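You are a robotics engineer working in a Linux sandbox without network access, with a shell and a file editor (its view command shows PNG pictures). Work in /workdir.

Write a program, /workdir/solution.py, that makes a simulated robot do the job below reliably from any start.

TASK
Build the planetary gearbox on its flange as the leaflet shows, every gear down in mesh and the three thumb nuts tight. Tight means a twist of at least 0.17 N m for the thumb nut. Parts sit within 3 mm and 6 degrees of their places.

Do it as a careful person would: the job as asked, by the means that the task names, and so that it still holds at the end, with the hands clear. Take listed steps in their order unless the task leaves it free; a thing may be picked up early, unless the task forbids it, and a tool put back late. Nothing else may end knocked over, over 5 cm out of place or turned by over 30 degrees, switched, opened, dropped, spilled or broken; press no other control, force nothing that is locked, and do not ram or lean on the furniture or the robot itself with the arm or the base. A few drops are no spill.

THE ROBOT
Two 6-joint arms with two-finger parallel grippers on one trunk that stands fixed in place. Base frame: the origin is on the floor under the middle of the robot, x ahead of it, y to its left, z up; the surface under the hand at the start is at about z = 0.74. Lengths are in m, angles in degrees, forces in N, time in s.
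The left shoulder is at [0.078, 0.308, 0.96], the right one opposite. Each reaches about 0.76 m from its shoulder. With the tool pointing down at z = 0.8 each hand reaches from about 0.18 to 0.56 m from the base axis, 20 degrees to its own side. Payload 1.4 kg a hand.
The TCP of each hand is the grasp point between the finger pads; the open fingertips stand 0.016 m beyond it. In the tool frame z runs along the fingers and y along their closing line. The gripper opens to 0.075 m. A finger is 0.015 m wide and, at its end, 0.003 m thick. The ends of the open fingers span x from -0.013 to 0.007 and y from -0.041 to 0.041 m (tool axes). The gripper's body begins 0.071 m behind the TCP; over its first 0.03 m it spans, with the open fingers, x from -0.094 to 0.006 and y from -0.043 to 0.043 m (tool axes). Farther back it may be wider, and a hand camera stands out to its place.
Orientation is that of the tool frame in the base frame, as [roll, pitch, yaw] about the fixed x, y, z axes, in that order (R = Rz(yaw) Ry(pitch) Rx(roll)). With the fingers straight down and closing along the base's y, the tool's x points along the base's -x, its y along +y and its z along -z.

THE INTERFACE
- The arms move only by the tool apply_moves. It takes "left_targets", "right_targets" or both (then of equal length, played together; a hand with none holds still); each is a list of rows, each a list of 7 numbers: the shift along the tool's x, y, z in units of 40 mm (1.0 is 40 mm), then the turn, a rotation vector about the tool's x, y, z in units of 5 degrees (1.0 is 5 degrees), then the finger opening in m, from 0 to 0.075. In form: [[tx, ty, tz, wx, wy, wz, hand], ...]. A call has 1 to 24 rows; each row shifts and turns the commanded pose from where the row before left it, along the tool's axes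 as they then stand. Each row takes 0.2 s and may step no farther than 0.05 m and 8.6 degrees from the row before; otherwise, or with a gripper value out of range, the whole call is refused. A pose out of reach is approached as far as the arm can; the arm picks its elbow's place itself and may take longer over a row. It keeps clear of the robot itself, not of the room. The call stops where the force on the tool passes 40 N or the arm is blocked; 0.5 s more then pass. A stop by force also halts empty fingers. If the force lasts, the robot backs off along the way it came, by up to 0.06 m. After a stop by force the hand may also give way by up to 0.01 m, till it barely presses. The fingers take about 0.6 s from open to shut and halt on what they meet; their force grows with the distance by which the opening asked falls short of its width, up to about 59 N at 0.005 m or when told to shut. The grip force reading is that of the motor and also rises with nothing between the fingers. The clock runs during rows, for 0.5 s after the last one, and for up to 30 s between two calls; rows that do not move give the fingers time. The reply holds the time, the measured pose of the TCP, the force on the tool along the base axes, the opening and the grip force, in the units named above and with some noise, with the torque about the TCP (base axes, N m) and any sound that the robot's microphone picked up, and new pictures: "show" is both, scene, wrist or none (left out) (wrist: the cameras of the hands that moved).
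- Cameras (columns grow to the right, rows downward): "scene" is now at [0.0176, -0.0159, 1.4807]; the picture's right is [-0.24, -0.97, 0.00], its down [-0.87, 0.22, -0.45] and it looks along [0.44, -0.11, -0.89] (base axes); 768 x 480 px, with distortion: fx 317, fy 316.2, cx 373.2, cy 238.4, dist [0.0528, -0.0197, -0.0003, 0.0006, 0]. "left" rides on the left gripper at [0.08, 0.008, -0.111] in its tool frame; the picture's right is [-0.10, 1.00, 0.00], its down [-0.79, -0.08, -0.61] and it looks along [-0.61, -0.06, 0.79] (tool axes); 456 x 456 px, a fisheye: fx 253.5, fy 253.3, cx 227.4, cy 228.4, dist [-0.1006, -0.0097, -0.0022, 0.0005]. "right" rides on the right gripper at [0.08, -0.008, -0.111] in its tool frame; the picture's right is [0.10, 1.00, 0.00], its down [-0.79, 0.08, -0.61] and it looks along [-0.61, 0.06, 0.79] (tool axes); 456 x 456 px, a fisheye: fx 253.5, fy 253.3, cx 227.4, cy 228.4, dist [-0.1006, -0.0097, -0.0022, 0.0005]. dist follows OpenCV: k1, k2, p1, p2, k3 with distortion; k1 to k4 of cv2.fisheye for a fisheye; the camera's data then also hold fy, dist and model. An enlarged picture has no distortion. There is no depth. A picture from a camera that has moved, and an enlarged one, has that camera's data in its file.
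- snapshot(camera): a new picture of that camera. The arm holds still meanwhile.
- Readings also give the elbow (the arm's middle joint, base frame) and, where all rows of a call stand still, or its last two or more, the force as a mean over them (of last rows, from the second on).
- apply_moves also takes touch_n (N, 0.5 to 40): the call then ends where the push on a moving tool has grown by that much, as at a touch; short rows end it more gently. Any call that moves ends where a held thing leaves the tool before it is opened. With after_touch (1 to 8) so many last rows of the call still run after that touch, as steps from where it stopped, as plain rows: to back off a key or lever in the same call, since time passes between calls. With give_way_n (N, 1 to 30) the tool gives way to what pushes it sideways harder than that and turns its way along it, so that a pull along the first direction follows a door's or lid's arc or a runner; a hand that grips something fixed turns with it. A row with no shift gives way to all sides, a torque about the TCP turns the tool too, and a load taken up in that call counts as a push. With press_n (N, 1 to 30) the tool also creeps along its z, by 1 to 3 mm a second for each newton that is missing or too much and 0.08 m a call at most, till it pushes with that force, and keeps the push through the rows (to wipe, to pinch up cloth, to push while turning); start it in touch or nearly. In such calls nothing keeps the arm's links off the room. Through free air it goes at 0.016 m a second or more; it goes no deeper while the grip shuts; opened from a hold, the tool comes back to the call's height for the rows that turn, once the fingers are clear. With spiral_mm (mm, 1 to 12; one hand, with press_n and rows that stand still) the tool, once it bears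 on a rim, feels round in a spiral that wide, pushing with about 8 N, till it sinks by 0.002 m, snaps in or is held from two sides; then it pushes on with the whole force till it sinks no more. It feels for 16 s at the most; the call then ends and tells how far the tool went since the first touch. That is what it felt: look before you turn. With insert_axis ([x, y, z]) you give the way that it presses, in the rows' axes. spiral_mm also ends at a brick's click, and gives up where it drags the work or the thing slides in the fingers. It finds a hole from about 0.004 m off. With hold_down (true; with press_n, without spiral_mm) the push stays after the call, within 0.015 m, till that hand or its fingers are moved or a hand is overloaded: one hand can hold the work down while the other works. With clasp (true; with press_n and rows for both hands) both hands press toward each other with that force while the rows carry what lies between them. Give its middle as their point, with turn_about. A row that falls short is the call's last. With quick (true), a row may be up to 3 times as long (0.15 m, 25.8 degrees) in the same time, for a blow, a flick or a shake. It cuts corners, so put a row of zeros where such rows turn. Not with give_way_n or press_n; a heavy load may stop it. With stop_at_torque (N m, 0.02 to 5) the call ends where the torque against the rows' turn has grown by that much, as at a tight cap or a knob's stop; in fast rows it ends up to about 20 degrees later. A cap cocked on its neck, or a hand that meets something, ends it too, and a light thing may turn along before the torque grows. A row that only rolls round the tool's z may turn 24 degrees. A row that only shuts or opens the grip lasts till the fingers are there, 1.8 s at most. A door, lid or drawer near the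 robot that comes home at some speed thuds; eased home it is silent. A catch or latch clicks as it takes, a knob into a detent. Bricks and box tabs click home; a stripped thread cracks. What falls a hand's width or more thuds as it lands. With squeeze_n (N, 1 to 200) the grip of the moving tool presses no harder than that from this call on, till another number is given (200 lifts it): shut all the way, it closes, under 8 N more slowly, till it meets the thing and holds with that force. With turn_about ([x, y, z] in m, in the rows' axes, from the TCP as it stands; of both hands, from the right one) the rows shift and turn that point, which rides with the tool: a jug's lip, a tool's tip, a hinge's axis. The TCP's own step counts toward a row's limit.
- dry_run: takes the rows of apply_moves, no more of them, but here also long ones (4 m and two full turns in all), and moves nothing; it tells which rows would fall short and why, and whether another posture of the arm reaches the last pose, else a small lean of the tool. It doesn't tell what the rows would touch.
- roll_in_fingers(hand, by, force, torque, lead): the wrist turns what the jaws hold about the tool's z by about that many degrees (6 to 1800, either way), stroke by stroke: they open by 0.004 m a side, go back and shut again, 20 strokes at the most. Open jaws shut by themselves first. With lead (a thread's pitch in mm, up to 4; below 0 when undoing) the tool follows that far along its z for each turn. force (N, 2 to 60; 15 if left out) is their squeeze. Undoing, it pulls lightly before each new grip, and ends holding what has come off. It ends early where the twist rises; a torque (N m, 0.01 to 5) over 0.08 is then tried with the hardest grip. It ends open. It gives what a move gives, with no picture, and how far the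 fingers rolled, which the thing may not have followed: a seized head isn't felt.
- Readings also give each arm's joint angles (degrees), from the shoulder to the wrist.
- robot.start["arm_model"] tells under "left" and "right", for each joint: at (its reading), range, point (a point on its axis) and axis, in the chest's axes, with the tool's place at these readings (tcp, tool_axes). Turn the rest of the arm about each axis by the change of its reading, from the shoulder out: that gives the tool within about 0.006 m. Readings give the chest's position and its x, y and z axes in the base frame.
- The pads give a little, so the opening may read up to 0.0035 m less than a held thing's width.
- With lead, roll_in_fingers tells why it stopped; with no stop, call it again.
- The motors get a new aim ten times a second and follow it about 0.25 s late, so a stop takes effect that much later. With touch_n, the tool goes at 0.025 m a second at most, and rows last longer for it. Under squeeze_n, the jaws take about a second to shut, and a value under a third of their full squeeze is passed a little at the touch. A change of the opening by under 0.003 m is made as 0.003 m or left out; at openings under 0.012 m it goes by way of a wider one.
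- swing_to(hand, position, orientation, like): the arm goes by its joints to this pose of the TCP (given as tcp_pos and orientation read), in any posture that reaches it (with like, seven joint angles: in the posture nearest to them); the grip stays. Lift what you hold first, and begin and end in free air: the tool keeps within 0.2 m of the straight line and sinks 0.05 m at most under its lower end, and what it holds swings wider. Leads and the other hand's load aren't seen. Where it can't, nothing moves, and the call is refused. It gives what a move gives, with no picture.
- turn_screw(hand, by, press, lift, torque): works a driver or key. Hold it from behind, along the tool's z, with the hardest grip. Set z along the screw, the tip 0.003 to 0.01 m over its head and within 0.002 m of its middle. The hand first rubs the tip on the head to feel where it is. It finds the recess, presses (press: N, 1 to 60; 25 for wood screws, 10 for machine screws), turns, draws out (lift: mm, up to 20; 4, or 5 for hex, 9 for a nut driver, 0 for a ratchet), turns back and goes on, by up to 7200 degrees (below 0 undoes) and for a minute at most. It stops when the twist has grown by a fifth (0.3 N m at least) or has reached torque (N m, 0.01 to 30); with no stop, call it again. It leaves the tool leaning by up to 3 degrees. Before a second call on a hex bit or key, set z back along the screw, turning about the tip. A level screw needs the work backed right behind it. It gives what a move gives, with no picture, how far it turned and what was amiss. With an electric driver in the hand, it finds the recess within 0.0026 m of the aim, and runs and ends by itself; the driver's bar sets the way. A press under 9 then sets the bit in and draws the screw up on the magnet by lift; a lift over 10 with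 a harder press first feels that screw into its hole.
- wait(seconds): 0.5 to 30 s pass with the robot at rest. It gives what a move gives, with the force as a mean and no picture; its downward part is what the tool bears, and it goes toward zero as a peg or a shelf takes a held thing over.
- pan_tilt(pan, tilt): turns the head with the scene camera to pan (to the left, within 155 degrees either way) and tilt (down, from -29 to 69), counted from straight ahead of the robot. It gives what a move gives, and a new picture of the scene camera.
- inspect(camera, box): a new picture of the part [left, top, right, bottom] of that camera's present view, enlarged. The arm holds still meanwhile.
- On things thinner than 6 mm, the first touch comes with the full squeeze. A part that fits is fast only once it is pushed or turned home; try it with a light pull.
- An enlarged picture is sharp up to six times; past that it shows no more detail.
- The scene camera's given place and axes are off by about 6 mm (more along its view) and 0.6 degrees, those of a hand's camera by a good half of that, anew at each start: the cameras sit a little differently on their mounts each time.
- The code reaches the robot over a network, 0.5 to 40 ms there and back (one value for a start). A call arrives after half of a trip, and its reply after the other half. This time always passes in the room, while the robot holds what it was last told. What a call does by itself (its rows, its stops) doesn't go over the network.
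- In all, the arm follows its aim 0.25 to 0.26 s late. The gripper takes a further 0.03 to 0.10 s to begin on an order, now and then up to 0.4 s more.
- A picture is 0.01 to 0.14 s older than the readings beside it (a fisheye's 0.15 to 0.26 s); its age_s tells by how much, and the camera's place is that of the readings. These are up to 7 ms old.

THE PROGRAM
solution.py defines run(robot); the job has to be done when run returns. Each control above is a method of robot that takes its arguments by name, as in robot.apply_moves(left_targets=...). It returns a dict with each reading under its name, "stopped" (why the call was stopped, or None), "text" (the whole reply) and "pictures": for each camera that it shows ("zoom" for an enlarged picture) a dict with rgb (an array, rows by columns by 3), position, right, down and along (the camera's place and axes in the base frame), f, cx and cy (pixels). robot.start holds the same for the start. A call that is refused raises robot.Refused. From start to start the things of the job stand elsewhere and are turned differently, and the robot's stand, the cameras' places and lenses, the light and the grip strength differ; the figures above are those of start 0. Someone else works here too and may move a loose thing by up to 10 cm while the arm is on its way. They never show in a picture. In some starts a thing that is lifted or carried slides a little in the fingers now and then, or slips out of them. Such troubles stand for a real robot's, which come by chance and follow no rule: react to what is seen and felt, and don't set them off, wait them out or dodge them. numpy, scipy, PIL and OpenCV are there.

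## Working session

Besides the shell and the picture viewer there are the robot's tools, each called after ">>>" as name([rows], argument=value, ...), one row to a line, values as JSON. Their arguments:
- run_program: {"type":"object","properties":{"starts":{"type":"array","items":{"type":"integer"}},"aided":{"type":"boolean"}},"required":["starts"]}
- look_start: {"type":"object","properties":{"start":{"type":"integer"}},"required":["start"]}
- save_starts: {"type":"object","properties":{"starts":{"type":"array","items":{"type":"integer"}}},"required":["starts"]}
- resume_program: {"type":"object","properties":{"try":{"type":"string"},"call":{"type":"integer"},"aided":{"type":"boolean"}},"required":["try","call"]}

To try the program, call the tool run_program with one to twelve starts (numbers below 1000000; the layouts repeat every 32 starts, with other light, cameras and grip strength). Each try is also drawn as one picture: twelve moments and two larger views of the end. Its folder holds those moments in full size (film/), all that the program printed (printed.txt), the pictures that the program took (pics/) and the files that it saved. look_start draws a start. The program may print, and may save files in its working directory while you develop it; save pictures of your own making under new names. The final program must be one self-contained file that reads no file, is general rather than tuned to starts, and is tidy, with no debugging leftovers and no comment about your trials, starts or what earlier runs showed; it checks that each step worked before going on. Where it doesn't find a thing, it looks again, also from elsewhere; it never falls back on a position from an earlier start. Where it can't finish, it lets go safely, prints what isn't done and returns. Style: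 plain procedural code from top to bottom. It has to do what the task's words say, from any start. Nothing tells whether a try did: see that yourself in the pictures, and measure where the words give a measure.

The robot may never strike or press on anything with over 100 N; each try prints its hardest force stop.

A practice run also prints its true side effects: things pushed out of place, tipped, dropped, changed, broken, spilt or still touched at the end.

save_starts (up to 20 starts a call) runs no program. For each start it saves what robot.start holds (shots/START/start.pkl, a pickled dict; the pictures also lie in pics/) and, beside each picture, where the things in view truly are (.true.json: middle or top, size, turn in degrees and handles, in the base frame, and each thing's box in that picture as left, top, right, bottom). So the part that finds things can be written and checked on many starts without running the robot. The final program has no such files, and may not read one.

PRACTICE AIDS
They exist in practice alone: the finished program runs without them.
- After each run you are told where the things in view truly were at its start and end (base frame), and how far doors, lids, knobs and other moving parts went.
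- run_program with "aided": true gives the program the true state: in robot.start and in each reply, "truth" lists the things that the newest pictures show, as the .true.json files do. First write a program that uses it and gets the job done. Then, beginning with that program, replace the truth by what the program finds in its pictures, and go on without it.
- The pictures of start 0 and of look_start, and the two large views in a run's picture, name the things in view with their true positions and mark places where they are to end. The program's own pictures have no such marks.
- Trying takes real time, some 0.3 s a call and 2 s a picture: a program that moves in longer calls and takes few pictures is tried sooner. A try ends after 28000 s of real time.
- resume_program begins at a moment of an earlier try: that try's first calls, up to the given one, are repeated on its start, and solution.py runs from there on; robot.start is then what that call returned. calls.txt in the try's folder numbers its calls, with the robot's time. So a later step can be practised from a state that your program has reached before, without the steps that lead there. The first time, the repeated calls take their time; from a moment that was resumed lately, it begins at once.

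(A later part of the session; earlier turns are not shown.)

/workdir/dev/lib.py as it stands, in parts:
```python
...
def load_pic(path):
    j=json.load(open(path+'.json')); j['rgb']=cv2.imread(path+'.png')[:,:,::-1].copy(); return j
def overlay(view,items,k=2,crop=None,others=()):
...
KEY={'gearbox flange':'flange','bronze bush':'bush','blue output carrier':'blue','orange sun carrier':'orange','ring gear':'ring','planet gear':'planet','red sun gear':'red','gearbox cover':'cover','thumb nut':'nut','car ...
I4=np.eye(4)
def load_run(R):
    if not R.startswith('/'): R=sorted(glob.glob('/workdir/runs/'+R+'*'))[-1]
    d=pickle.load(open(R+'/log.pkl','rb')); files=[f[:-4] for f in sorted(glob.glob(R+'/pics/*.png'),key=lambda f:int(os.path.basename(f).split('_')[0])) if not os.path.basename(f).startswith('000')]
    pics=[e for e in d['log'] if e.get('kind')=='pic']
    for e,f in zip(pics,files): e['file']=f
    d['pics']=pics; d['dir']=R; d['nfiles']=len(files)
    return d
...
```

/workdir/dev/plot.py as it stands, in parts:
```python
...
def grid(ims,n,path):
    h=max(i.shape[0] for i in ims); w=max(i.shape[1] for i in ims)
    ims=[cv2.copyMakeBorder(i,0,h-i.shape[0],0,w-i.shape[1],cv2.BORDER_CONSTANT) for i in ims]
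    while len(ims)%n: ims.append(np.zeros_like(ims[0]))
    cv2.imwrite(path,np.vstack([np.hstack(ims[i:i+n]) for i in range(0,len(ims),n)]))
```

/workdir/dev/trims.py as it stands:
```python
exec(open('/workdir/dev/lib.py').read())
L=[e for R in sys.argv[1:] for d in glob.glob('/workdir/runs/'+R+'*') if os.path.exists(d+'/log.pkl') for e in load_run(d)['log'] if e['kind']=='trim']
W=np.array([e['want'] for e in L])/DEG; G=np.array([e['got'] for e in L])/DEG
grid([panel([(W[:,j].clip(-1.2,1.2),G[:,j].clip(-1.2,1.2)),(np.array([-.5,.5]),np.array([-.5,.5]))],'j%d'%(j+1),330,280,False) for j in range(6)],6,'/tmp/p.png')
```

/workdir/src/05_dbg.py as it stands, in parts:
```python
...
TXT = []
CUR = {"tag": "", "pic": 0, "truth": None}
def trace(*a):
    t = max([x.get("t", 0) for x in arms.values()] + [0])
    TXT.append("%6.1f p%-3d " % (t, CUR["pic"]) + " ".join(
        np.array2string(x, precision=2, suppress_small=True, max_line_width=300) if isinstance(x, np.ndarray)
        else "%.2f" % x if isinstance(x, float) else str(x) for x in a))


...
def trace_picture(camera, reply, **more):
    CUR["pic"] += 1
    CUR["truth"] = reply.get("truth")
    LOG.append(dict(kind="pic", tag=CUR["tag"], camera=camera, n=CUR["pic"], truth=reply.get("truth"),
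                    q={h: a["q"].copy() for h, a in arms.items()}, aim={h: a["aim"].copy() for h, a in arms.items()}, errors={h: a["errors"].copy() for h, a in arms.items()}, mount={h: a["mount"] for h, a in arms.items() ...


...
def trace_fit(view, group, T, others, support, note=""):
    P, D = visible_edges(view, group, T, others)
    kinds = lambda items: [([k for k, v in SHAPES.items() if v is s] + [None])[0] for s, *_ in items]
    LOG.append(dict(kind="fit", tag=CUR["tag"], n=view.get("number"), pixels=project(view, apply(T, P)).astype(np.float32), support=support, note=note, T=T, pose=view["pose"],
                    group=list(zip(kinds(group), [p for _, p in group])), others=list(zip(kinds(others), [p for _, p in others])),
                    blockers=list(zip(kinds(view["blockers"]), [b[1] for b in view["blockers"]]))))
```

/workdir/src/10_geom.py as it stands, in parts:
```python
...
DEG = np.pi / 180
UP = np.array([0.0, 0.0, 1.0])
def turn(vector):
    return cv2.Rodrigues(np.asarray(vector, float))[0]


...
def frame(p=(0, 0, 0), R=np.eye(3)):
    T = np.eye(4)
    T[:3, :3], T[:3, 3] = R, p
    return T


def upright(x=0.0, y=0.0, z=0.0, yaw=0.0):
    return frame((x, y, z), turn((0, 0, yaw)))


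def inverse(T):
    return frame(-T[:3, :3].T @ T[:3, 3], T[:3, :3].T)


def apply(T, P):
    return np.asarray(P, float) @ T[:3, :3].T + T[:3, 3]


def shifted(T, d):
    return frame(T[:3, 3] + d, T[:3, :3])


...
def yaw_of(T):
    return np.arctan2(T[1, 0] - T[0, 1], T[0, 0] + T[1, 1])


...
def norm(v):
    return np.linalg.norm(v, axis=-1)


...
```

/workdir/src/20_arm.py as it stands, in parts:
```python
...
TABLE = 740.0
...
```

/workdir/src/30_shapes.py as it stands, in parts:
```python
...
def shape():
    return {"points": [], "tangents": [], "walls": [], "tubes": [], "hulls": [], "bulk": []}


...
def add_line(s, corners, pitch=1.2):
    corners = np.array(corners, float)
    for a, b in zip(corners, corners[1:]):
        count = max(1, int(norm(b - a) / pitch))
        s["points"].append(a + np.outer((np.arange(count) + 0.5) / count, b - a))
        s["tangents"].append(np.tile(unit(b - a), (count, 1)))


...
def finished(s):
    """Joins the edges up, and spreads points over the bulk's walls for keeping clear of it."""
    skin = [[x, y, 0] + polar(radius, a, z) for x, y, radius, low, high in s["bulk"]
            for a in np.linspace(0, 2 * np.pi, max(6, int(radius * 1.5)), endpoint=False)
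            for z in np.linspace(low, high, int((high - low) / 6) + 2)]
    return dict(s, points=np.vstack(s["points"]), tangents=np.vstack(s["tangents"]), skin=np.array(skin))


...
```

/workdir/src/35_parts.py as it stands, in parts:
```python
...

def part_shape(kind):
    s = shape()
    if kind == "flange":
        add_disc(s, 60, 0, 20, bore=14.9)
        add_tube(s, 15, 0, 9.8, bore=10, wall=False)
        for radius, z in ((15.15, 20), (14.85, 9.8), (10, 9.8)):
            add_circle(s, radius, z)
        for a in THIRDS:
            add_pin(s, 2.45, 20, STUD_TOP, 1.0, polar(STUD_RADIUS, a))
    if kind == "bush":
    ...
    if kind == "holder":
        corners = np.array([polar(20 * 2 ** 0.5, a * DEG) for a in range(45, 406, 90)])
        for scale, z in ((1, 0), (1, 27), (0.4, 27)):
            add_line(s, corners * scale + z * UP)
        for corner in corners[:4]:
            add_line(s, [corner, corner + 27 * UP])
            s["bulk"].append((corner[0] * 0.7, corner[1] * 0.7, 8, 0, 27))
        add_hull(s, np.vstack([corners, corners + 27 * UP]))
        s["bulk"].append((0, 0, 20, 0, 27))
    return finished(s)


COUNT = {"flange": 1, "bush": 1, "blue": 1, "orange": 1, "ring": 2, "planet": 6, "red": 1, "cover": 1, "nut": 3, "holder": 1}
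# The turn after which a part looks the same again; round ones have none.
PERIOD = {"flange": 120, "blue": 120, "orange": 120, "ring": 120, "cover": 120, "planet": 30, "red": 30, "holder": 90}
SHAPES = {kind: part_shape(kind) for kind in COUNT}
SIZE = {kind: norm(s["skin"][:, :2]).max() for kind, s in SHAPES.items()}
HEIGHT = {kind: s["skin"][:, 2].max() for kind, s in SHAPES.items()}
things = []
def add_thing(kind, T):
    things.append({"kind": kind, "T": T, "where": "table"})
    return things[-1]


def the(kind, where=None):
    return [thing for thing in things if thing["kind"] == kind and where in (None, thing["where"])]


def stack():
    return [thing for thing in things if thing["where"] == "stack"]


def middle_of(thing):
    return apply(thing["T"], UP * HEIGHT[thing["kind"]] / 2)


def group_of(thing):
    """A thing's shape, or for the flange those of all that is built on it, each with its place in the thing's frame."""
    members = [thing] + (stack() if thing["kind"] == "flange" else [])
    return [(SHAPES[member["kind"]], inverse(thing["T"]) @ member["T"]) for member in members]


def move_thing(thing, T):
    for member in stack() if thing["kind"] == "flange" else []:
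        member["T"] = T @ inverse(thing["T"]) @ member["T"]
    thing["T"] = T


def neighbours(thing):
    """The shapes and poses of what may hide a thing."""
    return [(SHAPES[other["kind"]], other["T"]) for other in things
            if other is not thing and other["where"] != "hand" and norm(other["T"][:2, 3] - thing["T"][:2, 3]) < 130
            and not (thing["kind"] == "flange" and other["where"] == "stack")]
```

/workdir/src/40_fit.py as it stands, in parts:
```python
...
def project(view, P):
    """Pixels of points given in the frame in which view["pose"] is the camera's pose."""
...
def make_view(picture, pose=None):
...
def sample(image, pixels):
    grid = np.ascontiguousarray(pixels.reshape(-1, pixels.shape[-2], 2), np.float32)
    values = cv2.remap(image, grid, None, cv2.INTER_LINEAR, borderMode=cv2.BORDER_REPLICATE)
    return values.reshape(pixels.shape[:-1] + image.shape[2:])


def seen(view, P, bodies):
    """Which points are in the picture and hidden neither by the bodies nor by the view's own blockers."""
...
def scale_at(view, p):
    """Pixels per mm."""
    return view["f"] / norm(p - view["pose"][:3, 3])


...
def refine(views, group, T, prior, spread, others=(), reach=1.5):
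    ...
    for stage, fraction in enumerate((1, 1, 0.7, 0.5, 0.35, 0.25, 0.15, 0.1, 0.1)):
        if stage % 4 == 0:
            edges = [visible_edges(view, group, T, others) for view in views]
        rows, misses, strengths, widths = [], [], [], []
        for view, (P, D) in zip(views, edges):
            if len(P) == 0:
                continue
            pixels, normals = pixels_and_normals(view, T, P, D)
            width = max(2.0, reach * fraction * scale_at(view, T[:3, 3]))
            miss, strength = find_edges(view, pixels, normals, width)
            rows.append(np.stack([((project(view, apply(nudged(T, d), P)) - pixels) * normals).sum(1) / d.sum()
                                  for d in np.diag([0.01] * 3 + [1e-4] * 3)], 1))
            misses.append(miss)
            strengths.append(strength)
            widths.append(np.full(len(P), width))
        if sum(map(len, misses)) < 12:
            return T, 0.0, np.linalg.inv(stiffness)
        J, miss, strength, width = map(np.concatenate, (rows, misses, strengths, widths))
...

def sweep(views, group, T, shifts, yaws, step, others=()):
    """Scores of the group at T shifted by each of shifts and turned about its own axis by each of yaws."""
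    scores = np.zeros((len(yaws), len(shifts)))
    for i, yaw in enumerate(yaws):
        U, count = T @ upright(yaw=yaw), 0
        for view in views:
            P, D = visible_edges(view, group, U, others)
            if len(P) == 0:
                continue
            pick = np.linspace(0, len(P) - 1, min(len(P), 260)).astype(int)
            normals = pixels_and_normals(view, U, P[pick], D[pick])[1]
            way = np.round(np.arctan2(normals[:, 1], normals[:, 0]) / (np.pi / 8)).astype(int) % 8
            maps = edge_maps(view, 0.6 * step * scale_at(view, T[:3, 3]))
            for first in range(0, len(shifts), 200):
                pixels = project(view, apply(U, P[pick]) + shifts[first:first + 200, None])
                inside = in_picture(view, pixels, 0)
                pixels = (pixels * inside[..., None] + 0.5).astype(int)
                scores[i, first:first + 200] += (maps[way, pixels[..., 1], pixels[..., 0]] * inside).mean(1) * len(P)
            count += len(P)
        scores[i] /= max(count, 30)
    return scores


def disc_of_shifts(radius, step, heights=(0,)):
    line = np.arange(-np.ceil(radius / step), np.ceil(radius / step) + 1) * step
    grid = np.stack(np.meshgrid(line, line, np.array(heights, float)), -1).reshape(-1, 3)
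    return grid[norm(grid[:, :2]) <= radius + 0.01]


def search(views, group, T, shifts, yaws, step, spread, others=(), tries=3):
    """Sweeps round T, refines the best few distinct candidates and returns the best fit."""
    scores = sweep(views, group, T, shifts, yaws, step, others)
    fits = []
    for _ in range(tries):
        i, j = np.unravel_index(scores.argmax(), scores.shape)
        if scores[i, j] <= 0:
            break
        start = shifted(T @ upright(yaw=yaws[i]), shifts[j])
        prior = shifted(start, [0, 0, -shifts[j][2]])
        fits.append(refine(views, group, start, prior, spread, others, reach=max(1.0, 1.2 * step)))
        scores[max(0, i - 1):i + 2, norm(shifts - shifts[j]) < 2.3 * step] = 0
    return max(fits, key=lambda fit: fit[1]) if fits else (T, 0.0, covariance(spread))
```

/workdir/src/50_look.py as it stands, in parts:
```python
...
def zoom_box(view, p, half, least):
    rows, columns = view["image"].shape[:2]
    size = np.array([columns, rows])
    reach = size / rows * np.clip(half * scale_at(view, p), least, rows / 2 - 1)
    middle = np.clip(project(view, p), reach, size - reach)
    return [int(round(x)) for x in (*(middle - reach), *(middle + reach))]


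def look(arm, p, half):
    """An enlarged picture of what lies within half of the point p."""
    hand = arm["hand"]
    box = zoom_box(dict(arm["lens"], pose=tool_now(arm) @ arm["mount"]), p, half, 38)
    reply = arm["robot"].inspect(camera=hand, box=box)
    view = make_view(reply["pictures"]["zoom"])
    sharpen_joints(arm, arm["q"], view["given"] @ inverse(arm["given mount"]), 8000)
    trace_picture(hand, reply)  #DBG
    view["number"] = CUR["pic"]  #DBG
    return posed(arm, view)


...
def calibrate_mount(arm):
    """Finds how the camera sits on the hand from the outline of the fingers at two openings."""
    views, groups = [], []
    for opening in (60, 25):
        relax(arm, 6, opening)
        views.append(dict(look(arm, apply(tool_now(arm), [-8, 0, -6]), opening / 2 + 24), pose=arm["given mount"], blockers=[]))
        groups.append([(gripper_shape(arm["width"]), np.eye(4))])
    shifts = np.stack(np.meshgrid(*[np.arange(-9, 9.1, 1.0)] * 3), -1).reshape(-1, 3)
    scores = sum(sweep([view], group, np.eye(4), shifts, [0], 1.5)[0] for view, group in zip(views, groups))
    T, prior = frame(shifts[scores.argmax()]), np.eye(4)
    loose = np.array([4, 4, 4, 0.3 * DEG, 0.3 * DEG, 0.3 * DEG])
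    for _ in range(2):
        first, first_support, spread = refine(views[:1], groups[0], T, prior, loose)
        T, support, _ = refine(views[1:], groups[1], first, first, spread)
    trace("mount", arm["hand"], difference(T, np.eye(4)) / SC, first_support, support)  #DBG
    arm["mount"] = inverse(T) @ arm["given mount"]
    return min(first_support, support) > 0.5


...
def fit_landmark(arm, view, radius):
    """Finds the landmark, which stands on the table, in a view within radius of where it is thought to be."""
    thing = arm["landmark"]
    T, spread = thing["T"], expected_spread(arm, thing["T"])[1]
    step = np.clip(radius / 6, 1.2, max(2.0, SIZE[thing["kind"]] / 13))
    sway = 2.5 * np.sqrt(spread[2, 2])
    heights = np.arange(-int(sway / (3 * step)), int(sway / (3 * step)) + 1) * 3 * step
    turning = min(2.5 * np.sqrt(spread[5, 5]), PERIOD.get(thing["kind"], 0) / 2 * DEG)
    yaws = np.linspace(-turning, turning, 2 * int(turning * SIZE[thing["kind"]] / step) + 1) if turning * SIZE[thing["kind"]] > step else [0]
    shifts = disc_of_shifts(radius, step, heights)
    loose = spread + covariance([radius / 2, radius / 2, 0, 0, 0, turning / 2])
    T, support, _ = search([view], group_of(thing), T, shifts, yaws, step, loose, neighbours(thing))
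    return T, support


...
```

```bash
cd /workdir && python3 - <<'E'
s=open('/workdir/src/40_fit.py').read()
s=s.replace('''def sweep(views, group, T, shifts, yaws, step, others=()):
    """Scores of the group at T shifted by each of shifts and turned about its own axis by each of yaws."""
    scores = np.zeros((len(yaws), len(shifts)))
    for i, yaw in enumerate(yaws):
        U, count = T @ upright(yaw=yaw), 0
''','''def sweep(views, group, poses, shifts, step, others=()):
    """Scores of the group at each of the poses, moved by each of the shifts."""
    scores = np.zeros((len(poses), len(shifts)))
    for i, U in enumerate(poses):
        count = 0
''').replace("scale_at(view, T[:3, 3]))\n            for first","scale_at(view, U[:3, 3]))\n            for first")
s=s.replace('''def search(views, group, T, shifts, yaws, step, spread, others=(), tries=3):
    """Sweeps round T, refines the best few distinct candidates and returns the best fit."""
    scores = sweep(views, group, T, shifts, yaws, step, others)''','''def spun(T, reach, step):
    """T turned about its own axis, up to reach either way."""
    count = int(reach / step + 0.5)
    return [T @ upright(yaw=k * reach / max(count, 1)) for k in range(-count, count + 1)]


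def search(views, group, poses, shifts, step, spread, others=(), tries=3):
    """Sweeps round the poses, refines the best few distinct candidates and returns the best fit."""
    scores = sweep(views, group, poses, shifts, step, others)''').replace("start = shifted(T @ upright(yaw=yaws[i]), shifts[j])","start = shifted(poses[i], shifts[j])").replace("if fits else (T, 0.0,","if fits else (poses[0], 0.0,")
open('/workdir/src/40_fit.py','w').write(s)
s=open('/workdir/src/50_look.py').read()
s=s.replace("sweep([view], group, np.eye(4), shifts, [0], 1.5)","sweep([view], group, [np.eye(4)], shifts, 1.5)")
a=s.index("    yaws = np.linspace"); b=s.index("    shifts = disc_of")
s=s[:a]+s[b:]
s=s.replace("search([view], group_of(thing), T, shifts, yaws, step, loose, neighbours(thing))","search([view], group_of(thing), spun(T, turning, step / SIZE[thing[\"kind\"]]), shifts, step, loose, neighbours(thing))")
open('/workdir/src/50_look.py','w').write(s)
s=open('/workdir/src/35_parts.py').read()
s=s.replace('''        s["bulk"].append((0, 0, 20, 0, 27))
''','''        s["bulk"].append((0, 0, 20, 0, 27))
    if kind == "leaflet":
        add_line(s, [(0, 210, 1), (0, -210, 1), (148.5, -210, 257), (148.5, 210, 257), (0, 210, 1)], 5.0)
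        s["bulk"] += [(148.5 * (1 + side * share), y, 0, 257 * (1 - share), 257 * (1 - share))
                      for y in np.linspace(-210, 210, 36) for share in np.linspace(0, 1, 25) for side in (-1, 1) if side < 0 or abs(y) > 200]
''').replace('"nut": 3, "holder": 1}','"nut": 3, "holder": 1, "leaflet": 1}')
open('/workdir/src/35_parts.py','w').write(s)
s=open('/workdir/src/30_shapes.py').read()
s=s.replace("max(6, int(radius * 1.5)), endpoint=False)","max(6, int(radius * 1.5)) if radius else 1, endpoint=False)").replace("int((high - low) / 6) + 2)]","int(np.ceil((high - low) / 6)) + 1)]")
open('/workdir/src/30_shapes.py','w').write(s)
E
cat > src/55_survey.py <<'E'


# ---------------------------------------------------------------- surveying the table with the head's camera

CELL = 2.0
GRID = np.stack(np.meshgrid(np.arange(120, 1000, CELL), np.arange(-860, 860, CELL), [TABLE], indexing="ij"), -1)[:, :, 0]
# For each kind: its colour, and the inner radius, outer radius and height of the patch that shows this colour from above.
PATCH = {"flange": ("grey", 0, 60, 14), "cover": ("dull", 0, 45, 10), "ring": ("dull", 34, 47, 18), "blue": ("blue", 0, 26, 25),
         "orange": ("warm", 0, 29, 21), "red": ("red", 0, 12, 11), "planet": ("grey", 0, 13, 12), "holder": ("warm", 8, 22, 24),
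         "bush": ("warm", 8, 19, 15), "nut": ("warm", 0, 12, 10)}
# How parts come to lie when they do not stand: tilts of their axis.
LYING = {"blue": [44.0]}
scene = {"lift": 0.0, "edges": None}


def from_above(view):
    """The log of a picture's colours laid out on the table's plane, and how far inside the picture each cell is."""
    pixels = project(view, GRID)
    size = np.array(view["image"].shape[1::-1])
    return np.log(sample(view["image"], pixels) + 4), np.minimum(pixels, size - 1 - pixels).min(-1)


def hue_of(colours):
    return colours[..., [0, 2]] - colours[..., 1:2]


def find_table(view):
    """The table's edges, as lines with outward normals."""
    colours, inside = from_above(view)
    colours = cv2.GaussianBlur(colours, (0, 0), 1.5)
    usual = np.median(colours[(np.abs(GRID[..., 0] - 480) < 120) & (np.abs(GRID[..., 1]) < 400) & (inside > 0)], axis=0)
    wood = (norm(hue_of(colours - usual)) < 0.11) & (colours[..., 1] > usual[1] - 0.5) & (inside > 0)
    _, labels, stats, _ = cv2.connectedComponentsWithStats(cv2.morphologyEx(wood.astype(np.uint8), cv2.MORPH_OPEN, np.ones((9, 9))))
    scene["edges"] = ConvexHull(GRID[labels == 1 + stats[1:, cv2.CC_STAT_AREA].argmax()][:, :2]).equations


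def room_to_edge(p):
    return -(p[..., :2] @ scene["edges"][:, :2].T + scene["edges"][:, 2]).max(-1)


def colour_maps(views):
    """For each colour, how much each cell of the table looks like it, taken from the view that shows the cell best."""
    best, tints = np.zeros(GRID.shape[:2]), np.zeros(GRID.shape, np.float32)
    top = room_to_edge(GRID[::4, ::4]).repeat(4, 0).repeat(4, 1)[:GRID.shape[0], :GRID.shape[1]] > 3
    for rank, view in enumerate(views):
        colours, inside = from_above(view)
        valid = top & (inside > 0)
        if valid.sum() < 500:
            continue
        wood = (valid & (norm(hue_of(colours) - np.median(hue_of(colours[valid]), axis=0)) < 0.09)).astype(np.float32)
        tint = colours - cv2.blur(colours * wood[..., None], (61, 61)) / (cv2.blur(wood, (61, 61))[..., None] + 1e-4)
        merit = np.where(valid, inside + 1 if rank else 0.5, 0)
        tints[merit > best], best = tint[merit > best], np.maximum(best, merit)
    (red, blue), light = np.moveaxis(hue_of(tints), -1, 0), tints[..., 1]
    ramp = lambda x, low, high: np.clip((x - low) / (high - low), 0, 1)
    grey = ramp(blue - red, 0.14, 0.24) * ramp(blue, 0.06, 0.12) * ramp(blue - red, 0.85, 0.65)
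    maps = {"grey": grey, "dull": grey * ramp(light, 0.35, 0.2), "blue": ramp(blue - red, 0.65, 0.85),
            "red": ramp(red, 0.3, 0.45) * ramp(light, -0.3, -0.5)}
    maps["warm"] = np.maximum(ramp(-blue, 0.06, 0.16), ramp(light, 0.05, 0.15)) * (1 - np.maximum.reduce(list(maps.values())))
    return maps


def spots_for(kind, maps, eye):
    """The likeliest places of a kind's middle, best first."""
    colour, inner, outer, height = PATCH[kind]
    reach = int(outer / CELL) + 5
    radii = np.hypot(*np.mgrid[-reach:reach + 1, -reach:reach + 1]) * CELL
    patch, round_it = (radii >= inner) & (radii <= outer), ((radii > outer + 3) & (radii <= outer + 9)) | (radii < inner - 8)
    score = cv2.filter2D(maps[colour], -1, (patch / patch.sum() - 0.7 * round_it / round_it.sum()).astype(np.float32))
    spots = []
    while score.max() > 0.13 and len(spots) < COUNT[kind] + 7:
        p = GRID[np.unravel_index(score.argmax(), score.shape)]
        score[norm(GRID[..., :2] - p[:2]) < outer + 8] = 0
        spots.append(p + (eye - p) * height / (eye[2] - TABLE) * [1, 1, 0])
    return spots


def lying_pose(kind, p, way, tilt, spin):
    """A part with its middle over p, its axis tipped by tilt toward way."""
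    R = turn((0, 0, way)) @ turn((0, tilt, 0)) @ turn((0, 0, spin))
    middle = R @ UP * HEIGHT[kind] / 2
    return frame((p[0] - middle[0], p[1] - middle[1], TABLE - (SHAPES[kind]["skin"] @ R.T)[:, 2].min()), R)


def best_view(views, p):
    """The enlarged view that has p most in its middle, or else the whole one."""
    inside = [min(*pixel, *(view["image"].shape[1::-1] - pixel)) for view in views[1:] for pixel in [project(view, p)]]
    return views[1 + int(np.argmax(inside))] if max(inside) > 25 else views[0]


def fit_from_head(views, group, poses, radius, tilting=0.6 * DEG, height=2.5):
    view, step = best_view(views, poses[0][:3, 3] + 15 * UP), 2.0
    others = [(SHAPES[thing["kind"]], thing["T"]) for thing in things if norm(thing["T"][:2, 3] - poses[0][:2, 3]) < 130
              and thing["where"] == "table" and thing["kind"] != group[0][0]["kind"]]
    spread = [radius, radius, height, tilting, tilting, 10 * DEG]
    T, support, _ = search([view], group, poses, disc_of_shifts(radius, step), step, spread, others, tries=2)
    trace_fit(view, group, T, others, support)  #DBG
    return T, support


def level(T):
    return upright(T[0, 3], T[1, 3], TABLE, yaw_of(T))


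def taken(kind, p):
    """Whether a known thing stands where a part of this kind would have to be at p."""
    for thing in things:
        apart = norm(middle_of(thing)[:2] - p[:2])
        if thing["kind"] == "leaflet":
            x, y, _ = apply(inverse(thing["T"]), p)
            if x > 0 and abs(y) < 210 + 0.45 * x:
                return True
        elif thing["where"] == "table" and apart < 0.7 * (SIZE[thing["kind"]] + SIZE[kind]):
            return True
    return False


def missing(kind):
    return COUNT[kind] - len(the(kind))


def find_flange(views, spots):
    """Looks for the flange, with what is built on it, first where it was."""
    known = the("flange")
    group = group_of(known[0]) if known else [(SHAPES["flange"], np.eye(4))]
    starts = [spun(thing["T"], 6 * DEG, 3 * DEG) for thing in known] + [spun(frame(p), (180 if stack() else 60) * DEG, 4 * DEG) for p in spots[:4]]
    for poses in starts:
        T, support = fit_from_head(views, group, poses, 14, height=2.5 if known else 12)
        if support > 0.55:
            if not known:
                scene["lift"] += TABLE - T[2, 3]
            move_thing((known or [add_thing("flange", level(T))])[0], level(T))
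            return True
    return False


def find_leaflet(view):
    behind = shifted(frame(the("flange")[0]["T"][:3, 3]), [150, 0, 0])
    T, support, _ = search([view], [(SHAPES["leaflet"], np.eye(4))], spun(behind, 20 * DEG, 1.5 * DEG), disc_of_shifts(140, 6), 6,
                           [20, 20, 3, DEG, DEG, 5 * DEG])
    trace_fit(view, [(SHAPES["leaflet"], np.eye(4))], T, [], support)  #DBG
    add_thing("leaflet", level(T) if support > 0.35 else shifted(behind, [-40, 0, 0]))


def find_parts(views, kind, spots):
    group, turning = [(SHAPES[kind], np.eye(4))], PERIOD.get(kind, 0) / 2 * DEG
    for tilt in [0] + LYING.get(kind, []):
        fits = []
        for p in spots:
            if taken(kind, p) or sum(support > 0.75 for _, support in fits) >= missing(kind):
                continue
            if tilt == 0:
                T, support = fit_from_head(views, group, spun(frame(p), turning, 2.5 / SIZE[kind]), 9)
                fits.append((level(T), support))
            else:
                poses = [lying_pose(kind, p, way, tilt * DEG, spin) for way in np.arange(24) * 15 * DEG for spin in np.arange(4) * turning / 2]
                T, support = fit_from_head(views, group, poses, 13, 4 * DEG)
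                fits.append((T, support))
        trace("survey", kind, tilt, np.array([support for _, support in fits]))  #DBG
        for T, support in sorted(fits, key=lambda fit: -fit[1]):
            if support > (0.42 if kind == "planet" else 0.6) and missing(kind) and not taken(kind, T[:3, 3]):
                add_thing(kind, T)


def head_view(picture):
    view = make_view(picture)
    return dict(view, pose=shifted(view["pose"], scene["lift"] * UP))


def survey_views(robot, pan, tilt):
    """The whole picture of the table, then enlarged ones that together cover the part within reach."""
    reply = robot.pan_tilt(pan=pan, tilt=tilt)
    trace_picture("scene", reply)  #DBG
    views = [head_view(reply["pictures"]["scene"])]
    views[0]["number"] = CUR["pic"]  #DBG
    if scene["edges"] is None:
        find_table(views[0])
    front = GRID[room_to_edge(GRID[:, GRID.shape[1] // 2]).clip(None, 0).argmax(), 0, 0]
    for ahead, sides in ((115, (-400, 0, 400)), (365, (-420, 0, 420))):
        for side in sides:
            reply = robot.inspect(camera="scene", box=zoom_box(views[0], np.array([front + ahead, side, TABLE]), 155, 40))
            trace_picture("scene", reply)  #DBG
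            views.append(head_view(reply["pictures"]["zoom"]))
            views[-1]["number"] = CUR["pic"]  #DBG
    return views


def read_survey(views):
    """Finds the flange and all loose things anew. Returns whether the flange was seen."""
    things[:] = [thing for thing in things if thing["where"] != "table" or thing["kind"] in ("flange", "leaflet")]
    maps, eye = colour_maps(views), views[0]["pose"][:3, 3]
    if not find_flange(views, spots_for("flange", maps, eye)):
        return False
    for view in views:
        view["pose"] = shifted(view["given"], scene["lift"] * UP)
    if missing("leaflet"):
        find_leaflet(views[0])
    for kind in list(PATCH)[1:]:
        if missing(kind):
            find_parts(views, kind, spots_for(kind, maps, eye))
    return True
E
python3 - <<'E'
s=open('/workdir/src/35_parts.py').read()
s=s.replace("def part_shape(kind):\n    s = shape()","def part_shape(kind):\n    s = dict(shape(), kind=kind)")
open('/workdir/src/35_parts.py','w').write(s)
E
cat > dev/t_survey.py <<'E'
exec(open('/workdir/dev/lib.py').read())
import time
ims=[]
for R in sys.argv[1:]:
  for D in sorted(glob.glob('/workdir/runs/'+R+'*')):
    if not os.path.exists(D+'/log.pkl'): continue
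    d=load_run(D); things.clear(); TXT.clear(); scene.update(lift=0.,edges=None); t0=time.time()
    views=[make_view(load_pic(e['file'])) for e in d['pics'][:7]]
    find_table(views[0]); ok=read_survey(views)
    err=[]
    for t in d['pics'][0]['truth'] or []:
        k=KEY[t['name']]; c=np.array(t['centre'])*1000
        if the(k): err.append(min((middle_of(x)[:2]-c[:2] for x in the(k)),key=norm))
    err=np.array(err or [[0,0]])
    print(D[14:],ok,'%.0fs'%(time.time()-t0),'missing',{k:missing(k) for k in COUNT if missing(k)},'lift %.1f'%scene['lift'],'err',err.mean(0),'spread %.1f'%norm(err-err.mean(0)).max())
    print('    ',' '.join(' '.join(l.split()[3:]) for l in TXT).replace('0.','.'))
    im=overlay(views[0],[([(SHAPES[x['kind']],I4)],x['T']) for x in things],k=2)
    for p in GRID[::2,::2][np.abs(room_to_edge(GRID[::2,::2]))<1.5]: cv2.circle(im,tuple((project(views[0],p)*2).astype(int).tolist()),1,(0,0,255))
    ims.append(cv2.resize(im[100:720,160:1400],None,fx=.52,fy=.52,interpolation=cv2.INTER_AREA))
grid(ims[:9],3,'/tmp/p.png')
E
python3 dev/t_survey.py 009 011
```

```text
009_start0 True 3s missing {'holder': 1} lift -0.0 err [ -0.83 -14.36] spread 8.7
     cover 0 [.85] ring 0 [.82 .82] blue 0 [.93] blue 44.00 [] orange 0 [.91] red 0 [.84] planet 0 [.67 .66 .66 .63 .65 .64] holder 0 [.3 .46] bush 0 [.87] nut 0 [.87 .92 .95]
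009_start2 True 4s missing {} lift -9.1 err [0.68 2.1 ] spread 6.9
     cover 0 [.85] ring 0 [.85 .85] blue 0 [.48 .31 .27 .29] blue 44.00 [.84] orange 0 [.91] red 0 [.85] planet 0 [.7 .69 .7 .71 .68 .7 .37] holder 0 [.36 .86] bush 0 [.85] nut 0 [.9 .93 .94]
009_start33 True 3s missing {} lift 0.7 err [-2.24  5.12] spread 7.4
     cover 0 [.88] ring 0 [.8 .79] blue 0 [.91] blue 44.00 [] orange 0 [.89] red 0 [.83] planet 0 [.6 .6 .61 .64 .57 .57] holder 0 [.33 .82] bush 0 [.87] nut 0 [.89 .91 .92]
009_start37 True 4s missing {'holder': 1} lift 1.2 err [10.22  2.72] spread 7.5
     cover 0 [.85] ring 0 [.82 .84] blue 0 [.42] blue 44.00 [.73] orange 0 [.91] red 0 [.87] planet 0 [.67 .62 .64 .6 .63 .5 .64] holder 0 [.39 .56 .27] bush 0 [.86] nut 0 [.91 .94 .93]
009_start41 True 4s missing {'ring': 1, 'planet': 2, 'red': 1, 'nut': 2} lift 12.8 err [-13.11  12.47] spread 322.6
     cover 0 [.88] ring 0 [.83 .47] blue 0 [.49 .35] blue 44.00 [.7 .38] orange 0 [.89] red 0 [.51 .45 .35 .39 .28 .46] planet 0 [.42 .61 .5 .65 .42 .41 .41 .41 .59] holder 0 [.35 .89] bush 0 [.9] nut 0 [.48 .46 .89]
009_start8 True 3s missing {} lift -0.9 err [3.35 1.59] spread 8.8
     cover 0 [.87] ring 0 [.83 .85] blue 0 [.95] blue 44.00 [] orange 0 [.91] red 0 [.81] planet 0 [.71 .73 .69 .69 .7 .43 .69] holder 0 [.38 .8 ] bush 0 [.82] nut 0 [.89 .95 .95]
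011_start7 True 3s missing {'red': 1, 'holder': 1} lift 7.8 err [-2.83 -1.9 ] spread 6.1
     cover 0 [.85] ring 0 [.83 .83] blue 0 [.93] blue 44.00 [] orange 0 [.91] red 0 [.57 .35 .39] planet 0 [.69 .65 .63 .66 .67 .67] holder 0 [.55 .26 .31] bush 0 [.85] nut 0 [.91 .95 .95]
```

View /tmp/p.png

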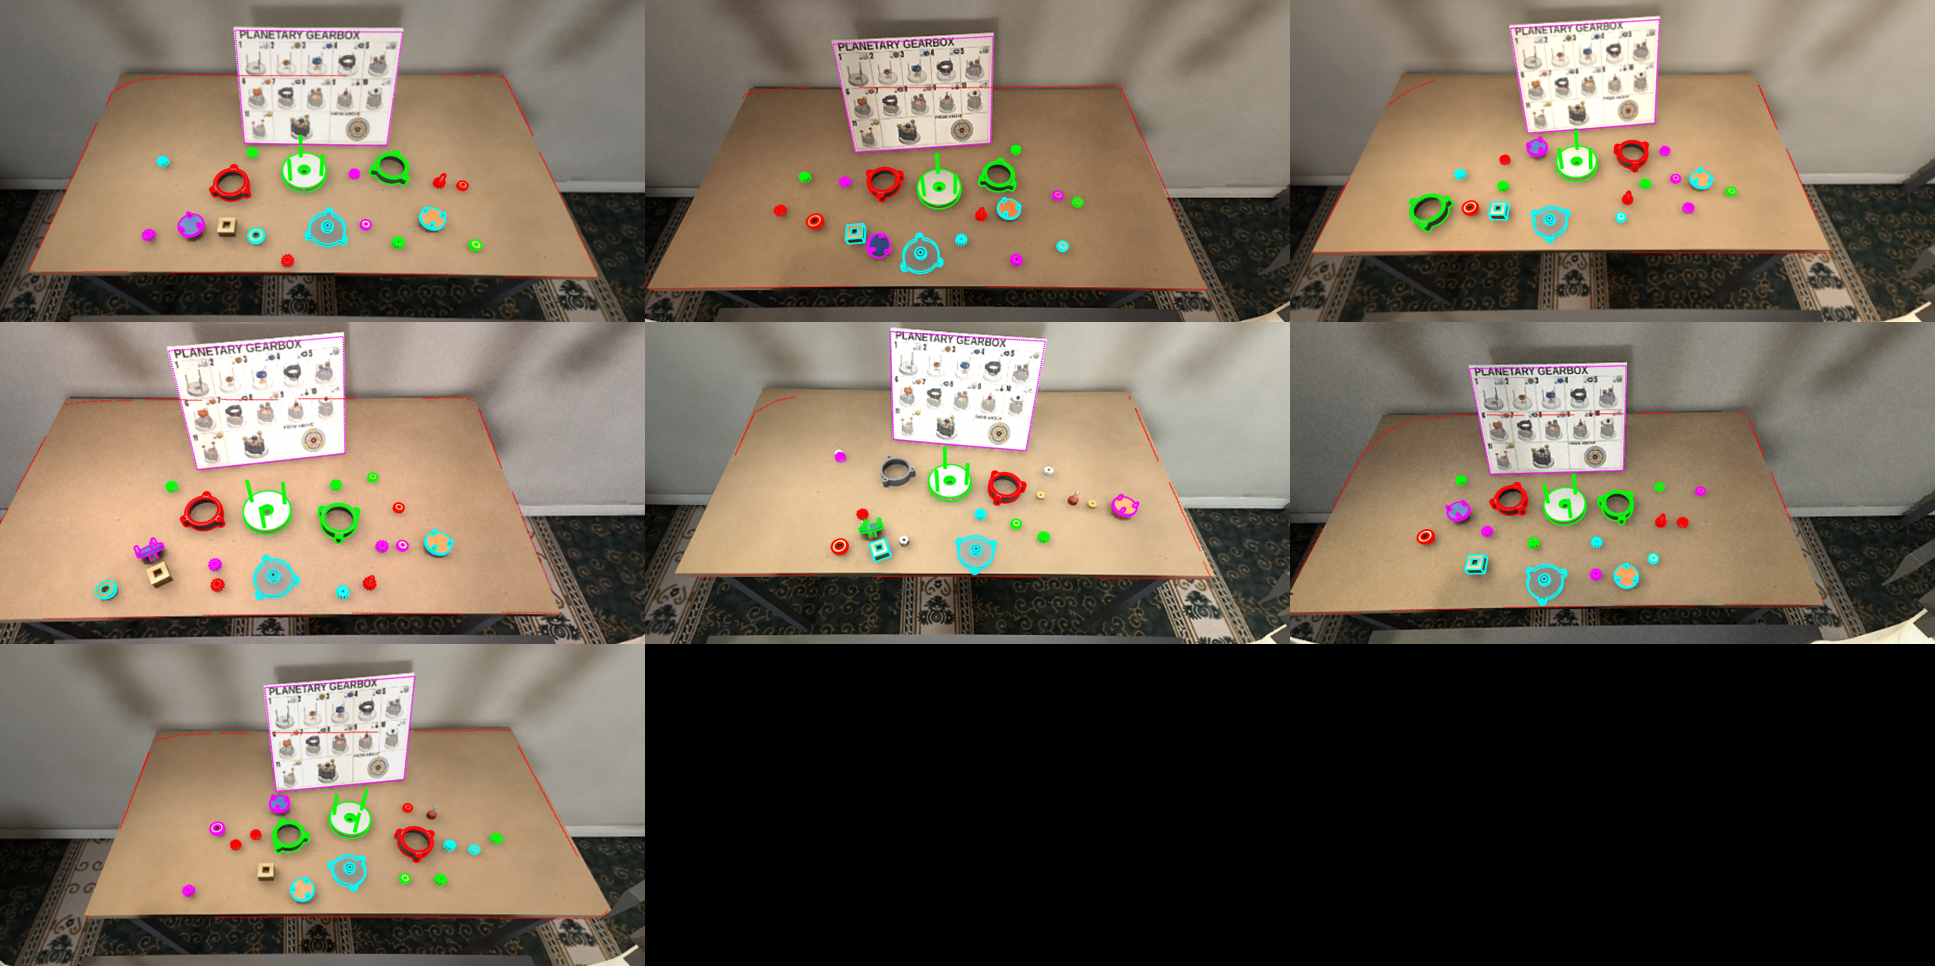

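```bash
cd /workdir && python3 - <<'E'
s=open('/workdir/src/55_survey.py').read()
s=s.replace('''"planet": ("grey", 0, 13, 12), "holder": ("warm", 8, 22, 24),
         "bush": ("warm", 8, 19, 15), "nut": ("warm", 0, 12, 10)}''','''"planet": ("grey", 0, 13, 12), "bush": ("warm", 0, 19, 13),
         "nut": ("warm", 0, 12, 9), "holder": ("warm", 0, 28, 12)}''')
s=s.replace('''np.maximum(ramp(-blue, 0.06, 0.16), ramp(light, 0.05, 0.15)) * (1 - np.maximum.reduce(list(maps.values())))''','''np.maximum.reduce([ramp(-blue, 0.06, 0.16), ramp(light, 0.05, 0.15), ramp(-light, 0.3, 0.5)]) * (1 - np.maximum.reduce(list(maps.values())))''')
s=s.replace("turning, 2.5 / SIZE[kind]), 9)","turning, 2.5 / SIZE[kind]), 22 if kind == \"holder\" else 11)")
s=s.replace("len(spots) < COUNT[kind] + 7","len(spots) < COUNT[kind] + 14")
s=s.replace('''    for view in views:
        view["pose"] = shifted(view["given"], scene["lift"] * UP)
    if missing("leaflet"):
        find_leaflet(views[0])
''','''    if missing("leaflet"):
        for view in views:
            view["pose"] = shifted(view["given"], scene["lift"] * UP)
        find_table(views[0])
        find_leaflet(views[0])
        maps = colour_maps(views)
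''')
s=s.replace("sum(support > 0.75 for _, support in fits) >= missing(kind)","sum(support > least + 0.15 for _, support in fits) >= missing(kind)")
s=s.replace('''    for tilt in [0] + LYING.get(kind, []):
        fits = []''','''    least = 0.46 if kind == "planet" else 0.62
    for tilt in [0] + LYING.get(kind, []):
        fits = []''').replace('support > (0.42 if kind == "planet" else 0.6) and','support > least and')
open('/workdir/src/55_survey.py','w').write(s)
E
python3 dev/t_survey.py 009 011
```

```text
009_start0 True 4s missing {} lift -0.0 err [ -0.83 -14.36] spread 8.7
     cover 0 [.85] ring 0 [.82 .82] blue 0 [.94] blue 44.00 [] orange 0 [.91] red 0 [.84] planet 0 [.67 .66 .66 .63 .65 .64] bush 0 [.86] nut 0 [.86 .92 .95] holder 0 [.77]
009_start2 True 5s missing {} lift -9.1 err [0.69 2.1 ] spread 6.9
     cover 0 [.85] ring 0 [.86 .85] blue 0 [.48 .37 .3 ] blue 44.00 [.84] orange 0 [.38 .91] red 0 [.85] planet 0 [.71 .7 .71 .69 .68 .7 ] bush 0 [.85] nut 0 [.9 .93 .91] holder 0 [.86]
009_start33 True 4s missing {} lift 0.7 err [-2.23  5.12] spread 7.4
     cover 0 [.88] ring 0 [.8 .79] blue 0 [.91] blue 44.00 [] orange 0 [.35 .89] red 0 [.83] planet 0 [.6 .61 .61 .64 .57 .57 .4 ] bush 0 [.87] nut 0 [.89 .91 .92] holder 0 [.82]
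009_start37 True 5s missing {} lift 1.2 err [10.22  2.72] spread 7.5
     cover 0 [.85] ring 0 [.82 .84] blue 0 [.42] blue 44.00 [.73] orange 0 [.91] red 0 [.87] planet 0 [.67 .62 .64 .6 .44 .63 .53 .64] bush 0 [.86] nut 0 [.91 .94 .93] holder 0 [.86]
009_start41 True 5s missing {} lift 12.8 err [4.72 8.34] spread 6.8
     cover 0 [.88] ring 0 [.83 .83] blue 0 [.5 .35] blue 44.00 [.7 .4] orange 0 [.89] red 0 [.88] planet 0 [.61 .66 .64 .65 .49 .65 .41] bush 0 [.9] nut 0 [.94 .92 .89] holder 0 [.89]
009_start8 True 4s missing {} lift -0.9 err [3.36 1.59] spread 8.8
     cover 0 [.87] ring 0 [.83 .85] blue 0 [.95] blue 44.00 [] orange 0 [.43 .91] red 0 [.81] planet 0 [.7 .73 .69 .69 .44 .7 .69] bush 0 [.82] nut 0 [.89 .95 .95] holder 0 [.8]
011_start7 True 4s missing {} lift 7.8 err [-2.82 -1.97] spread 6.1
     cover 0 [.85] ring 0 [.83 .83] blue 0 [.93] blue 44.00 [] orange 0 [.4 .91] red 0 [.81] planet 0 [.69 .65 .63 .67 .67 .68] bush 0 [.85] nut 0 [.91 .95 .95] holder 0 [.84]
```

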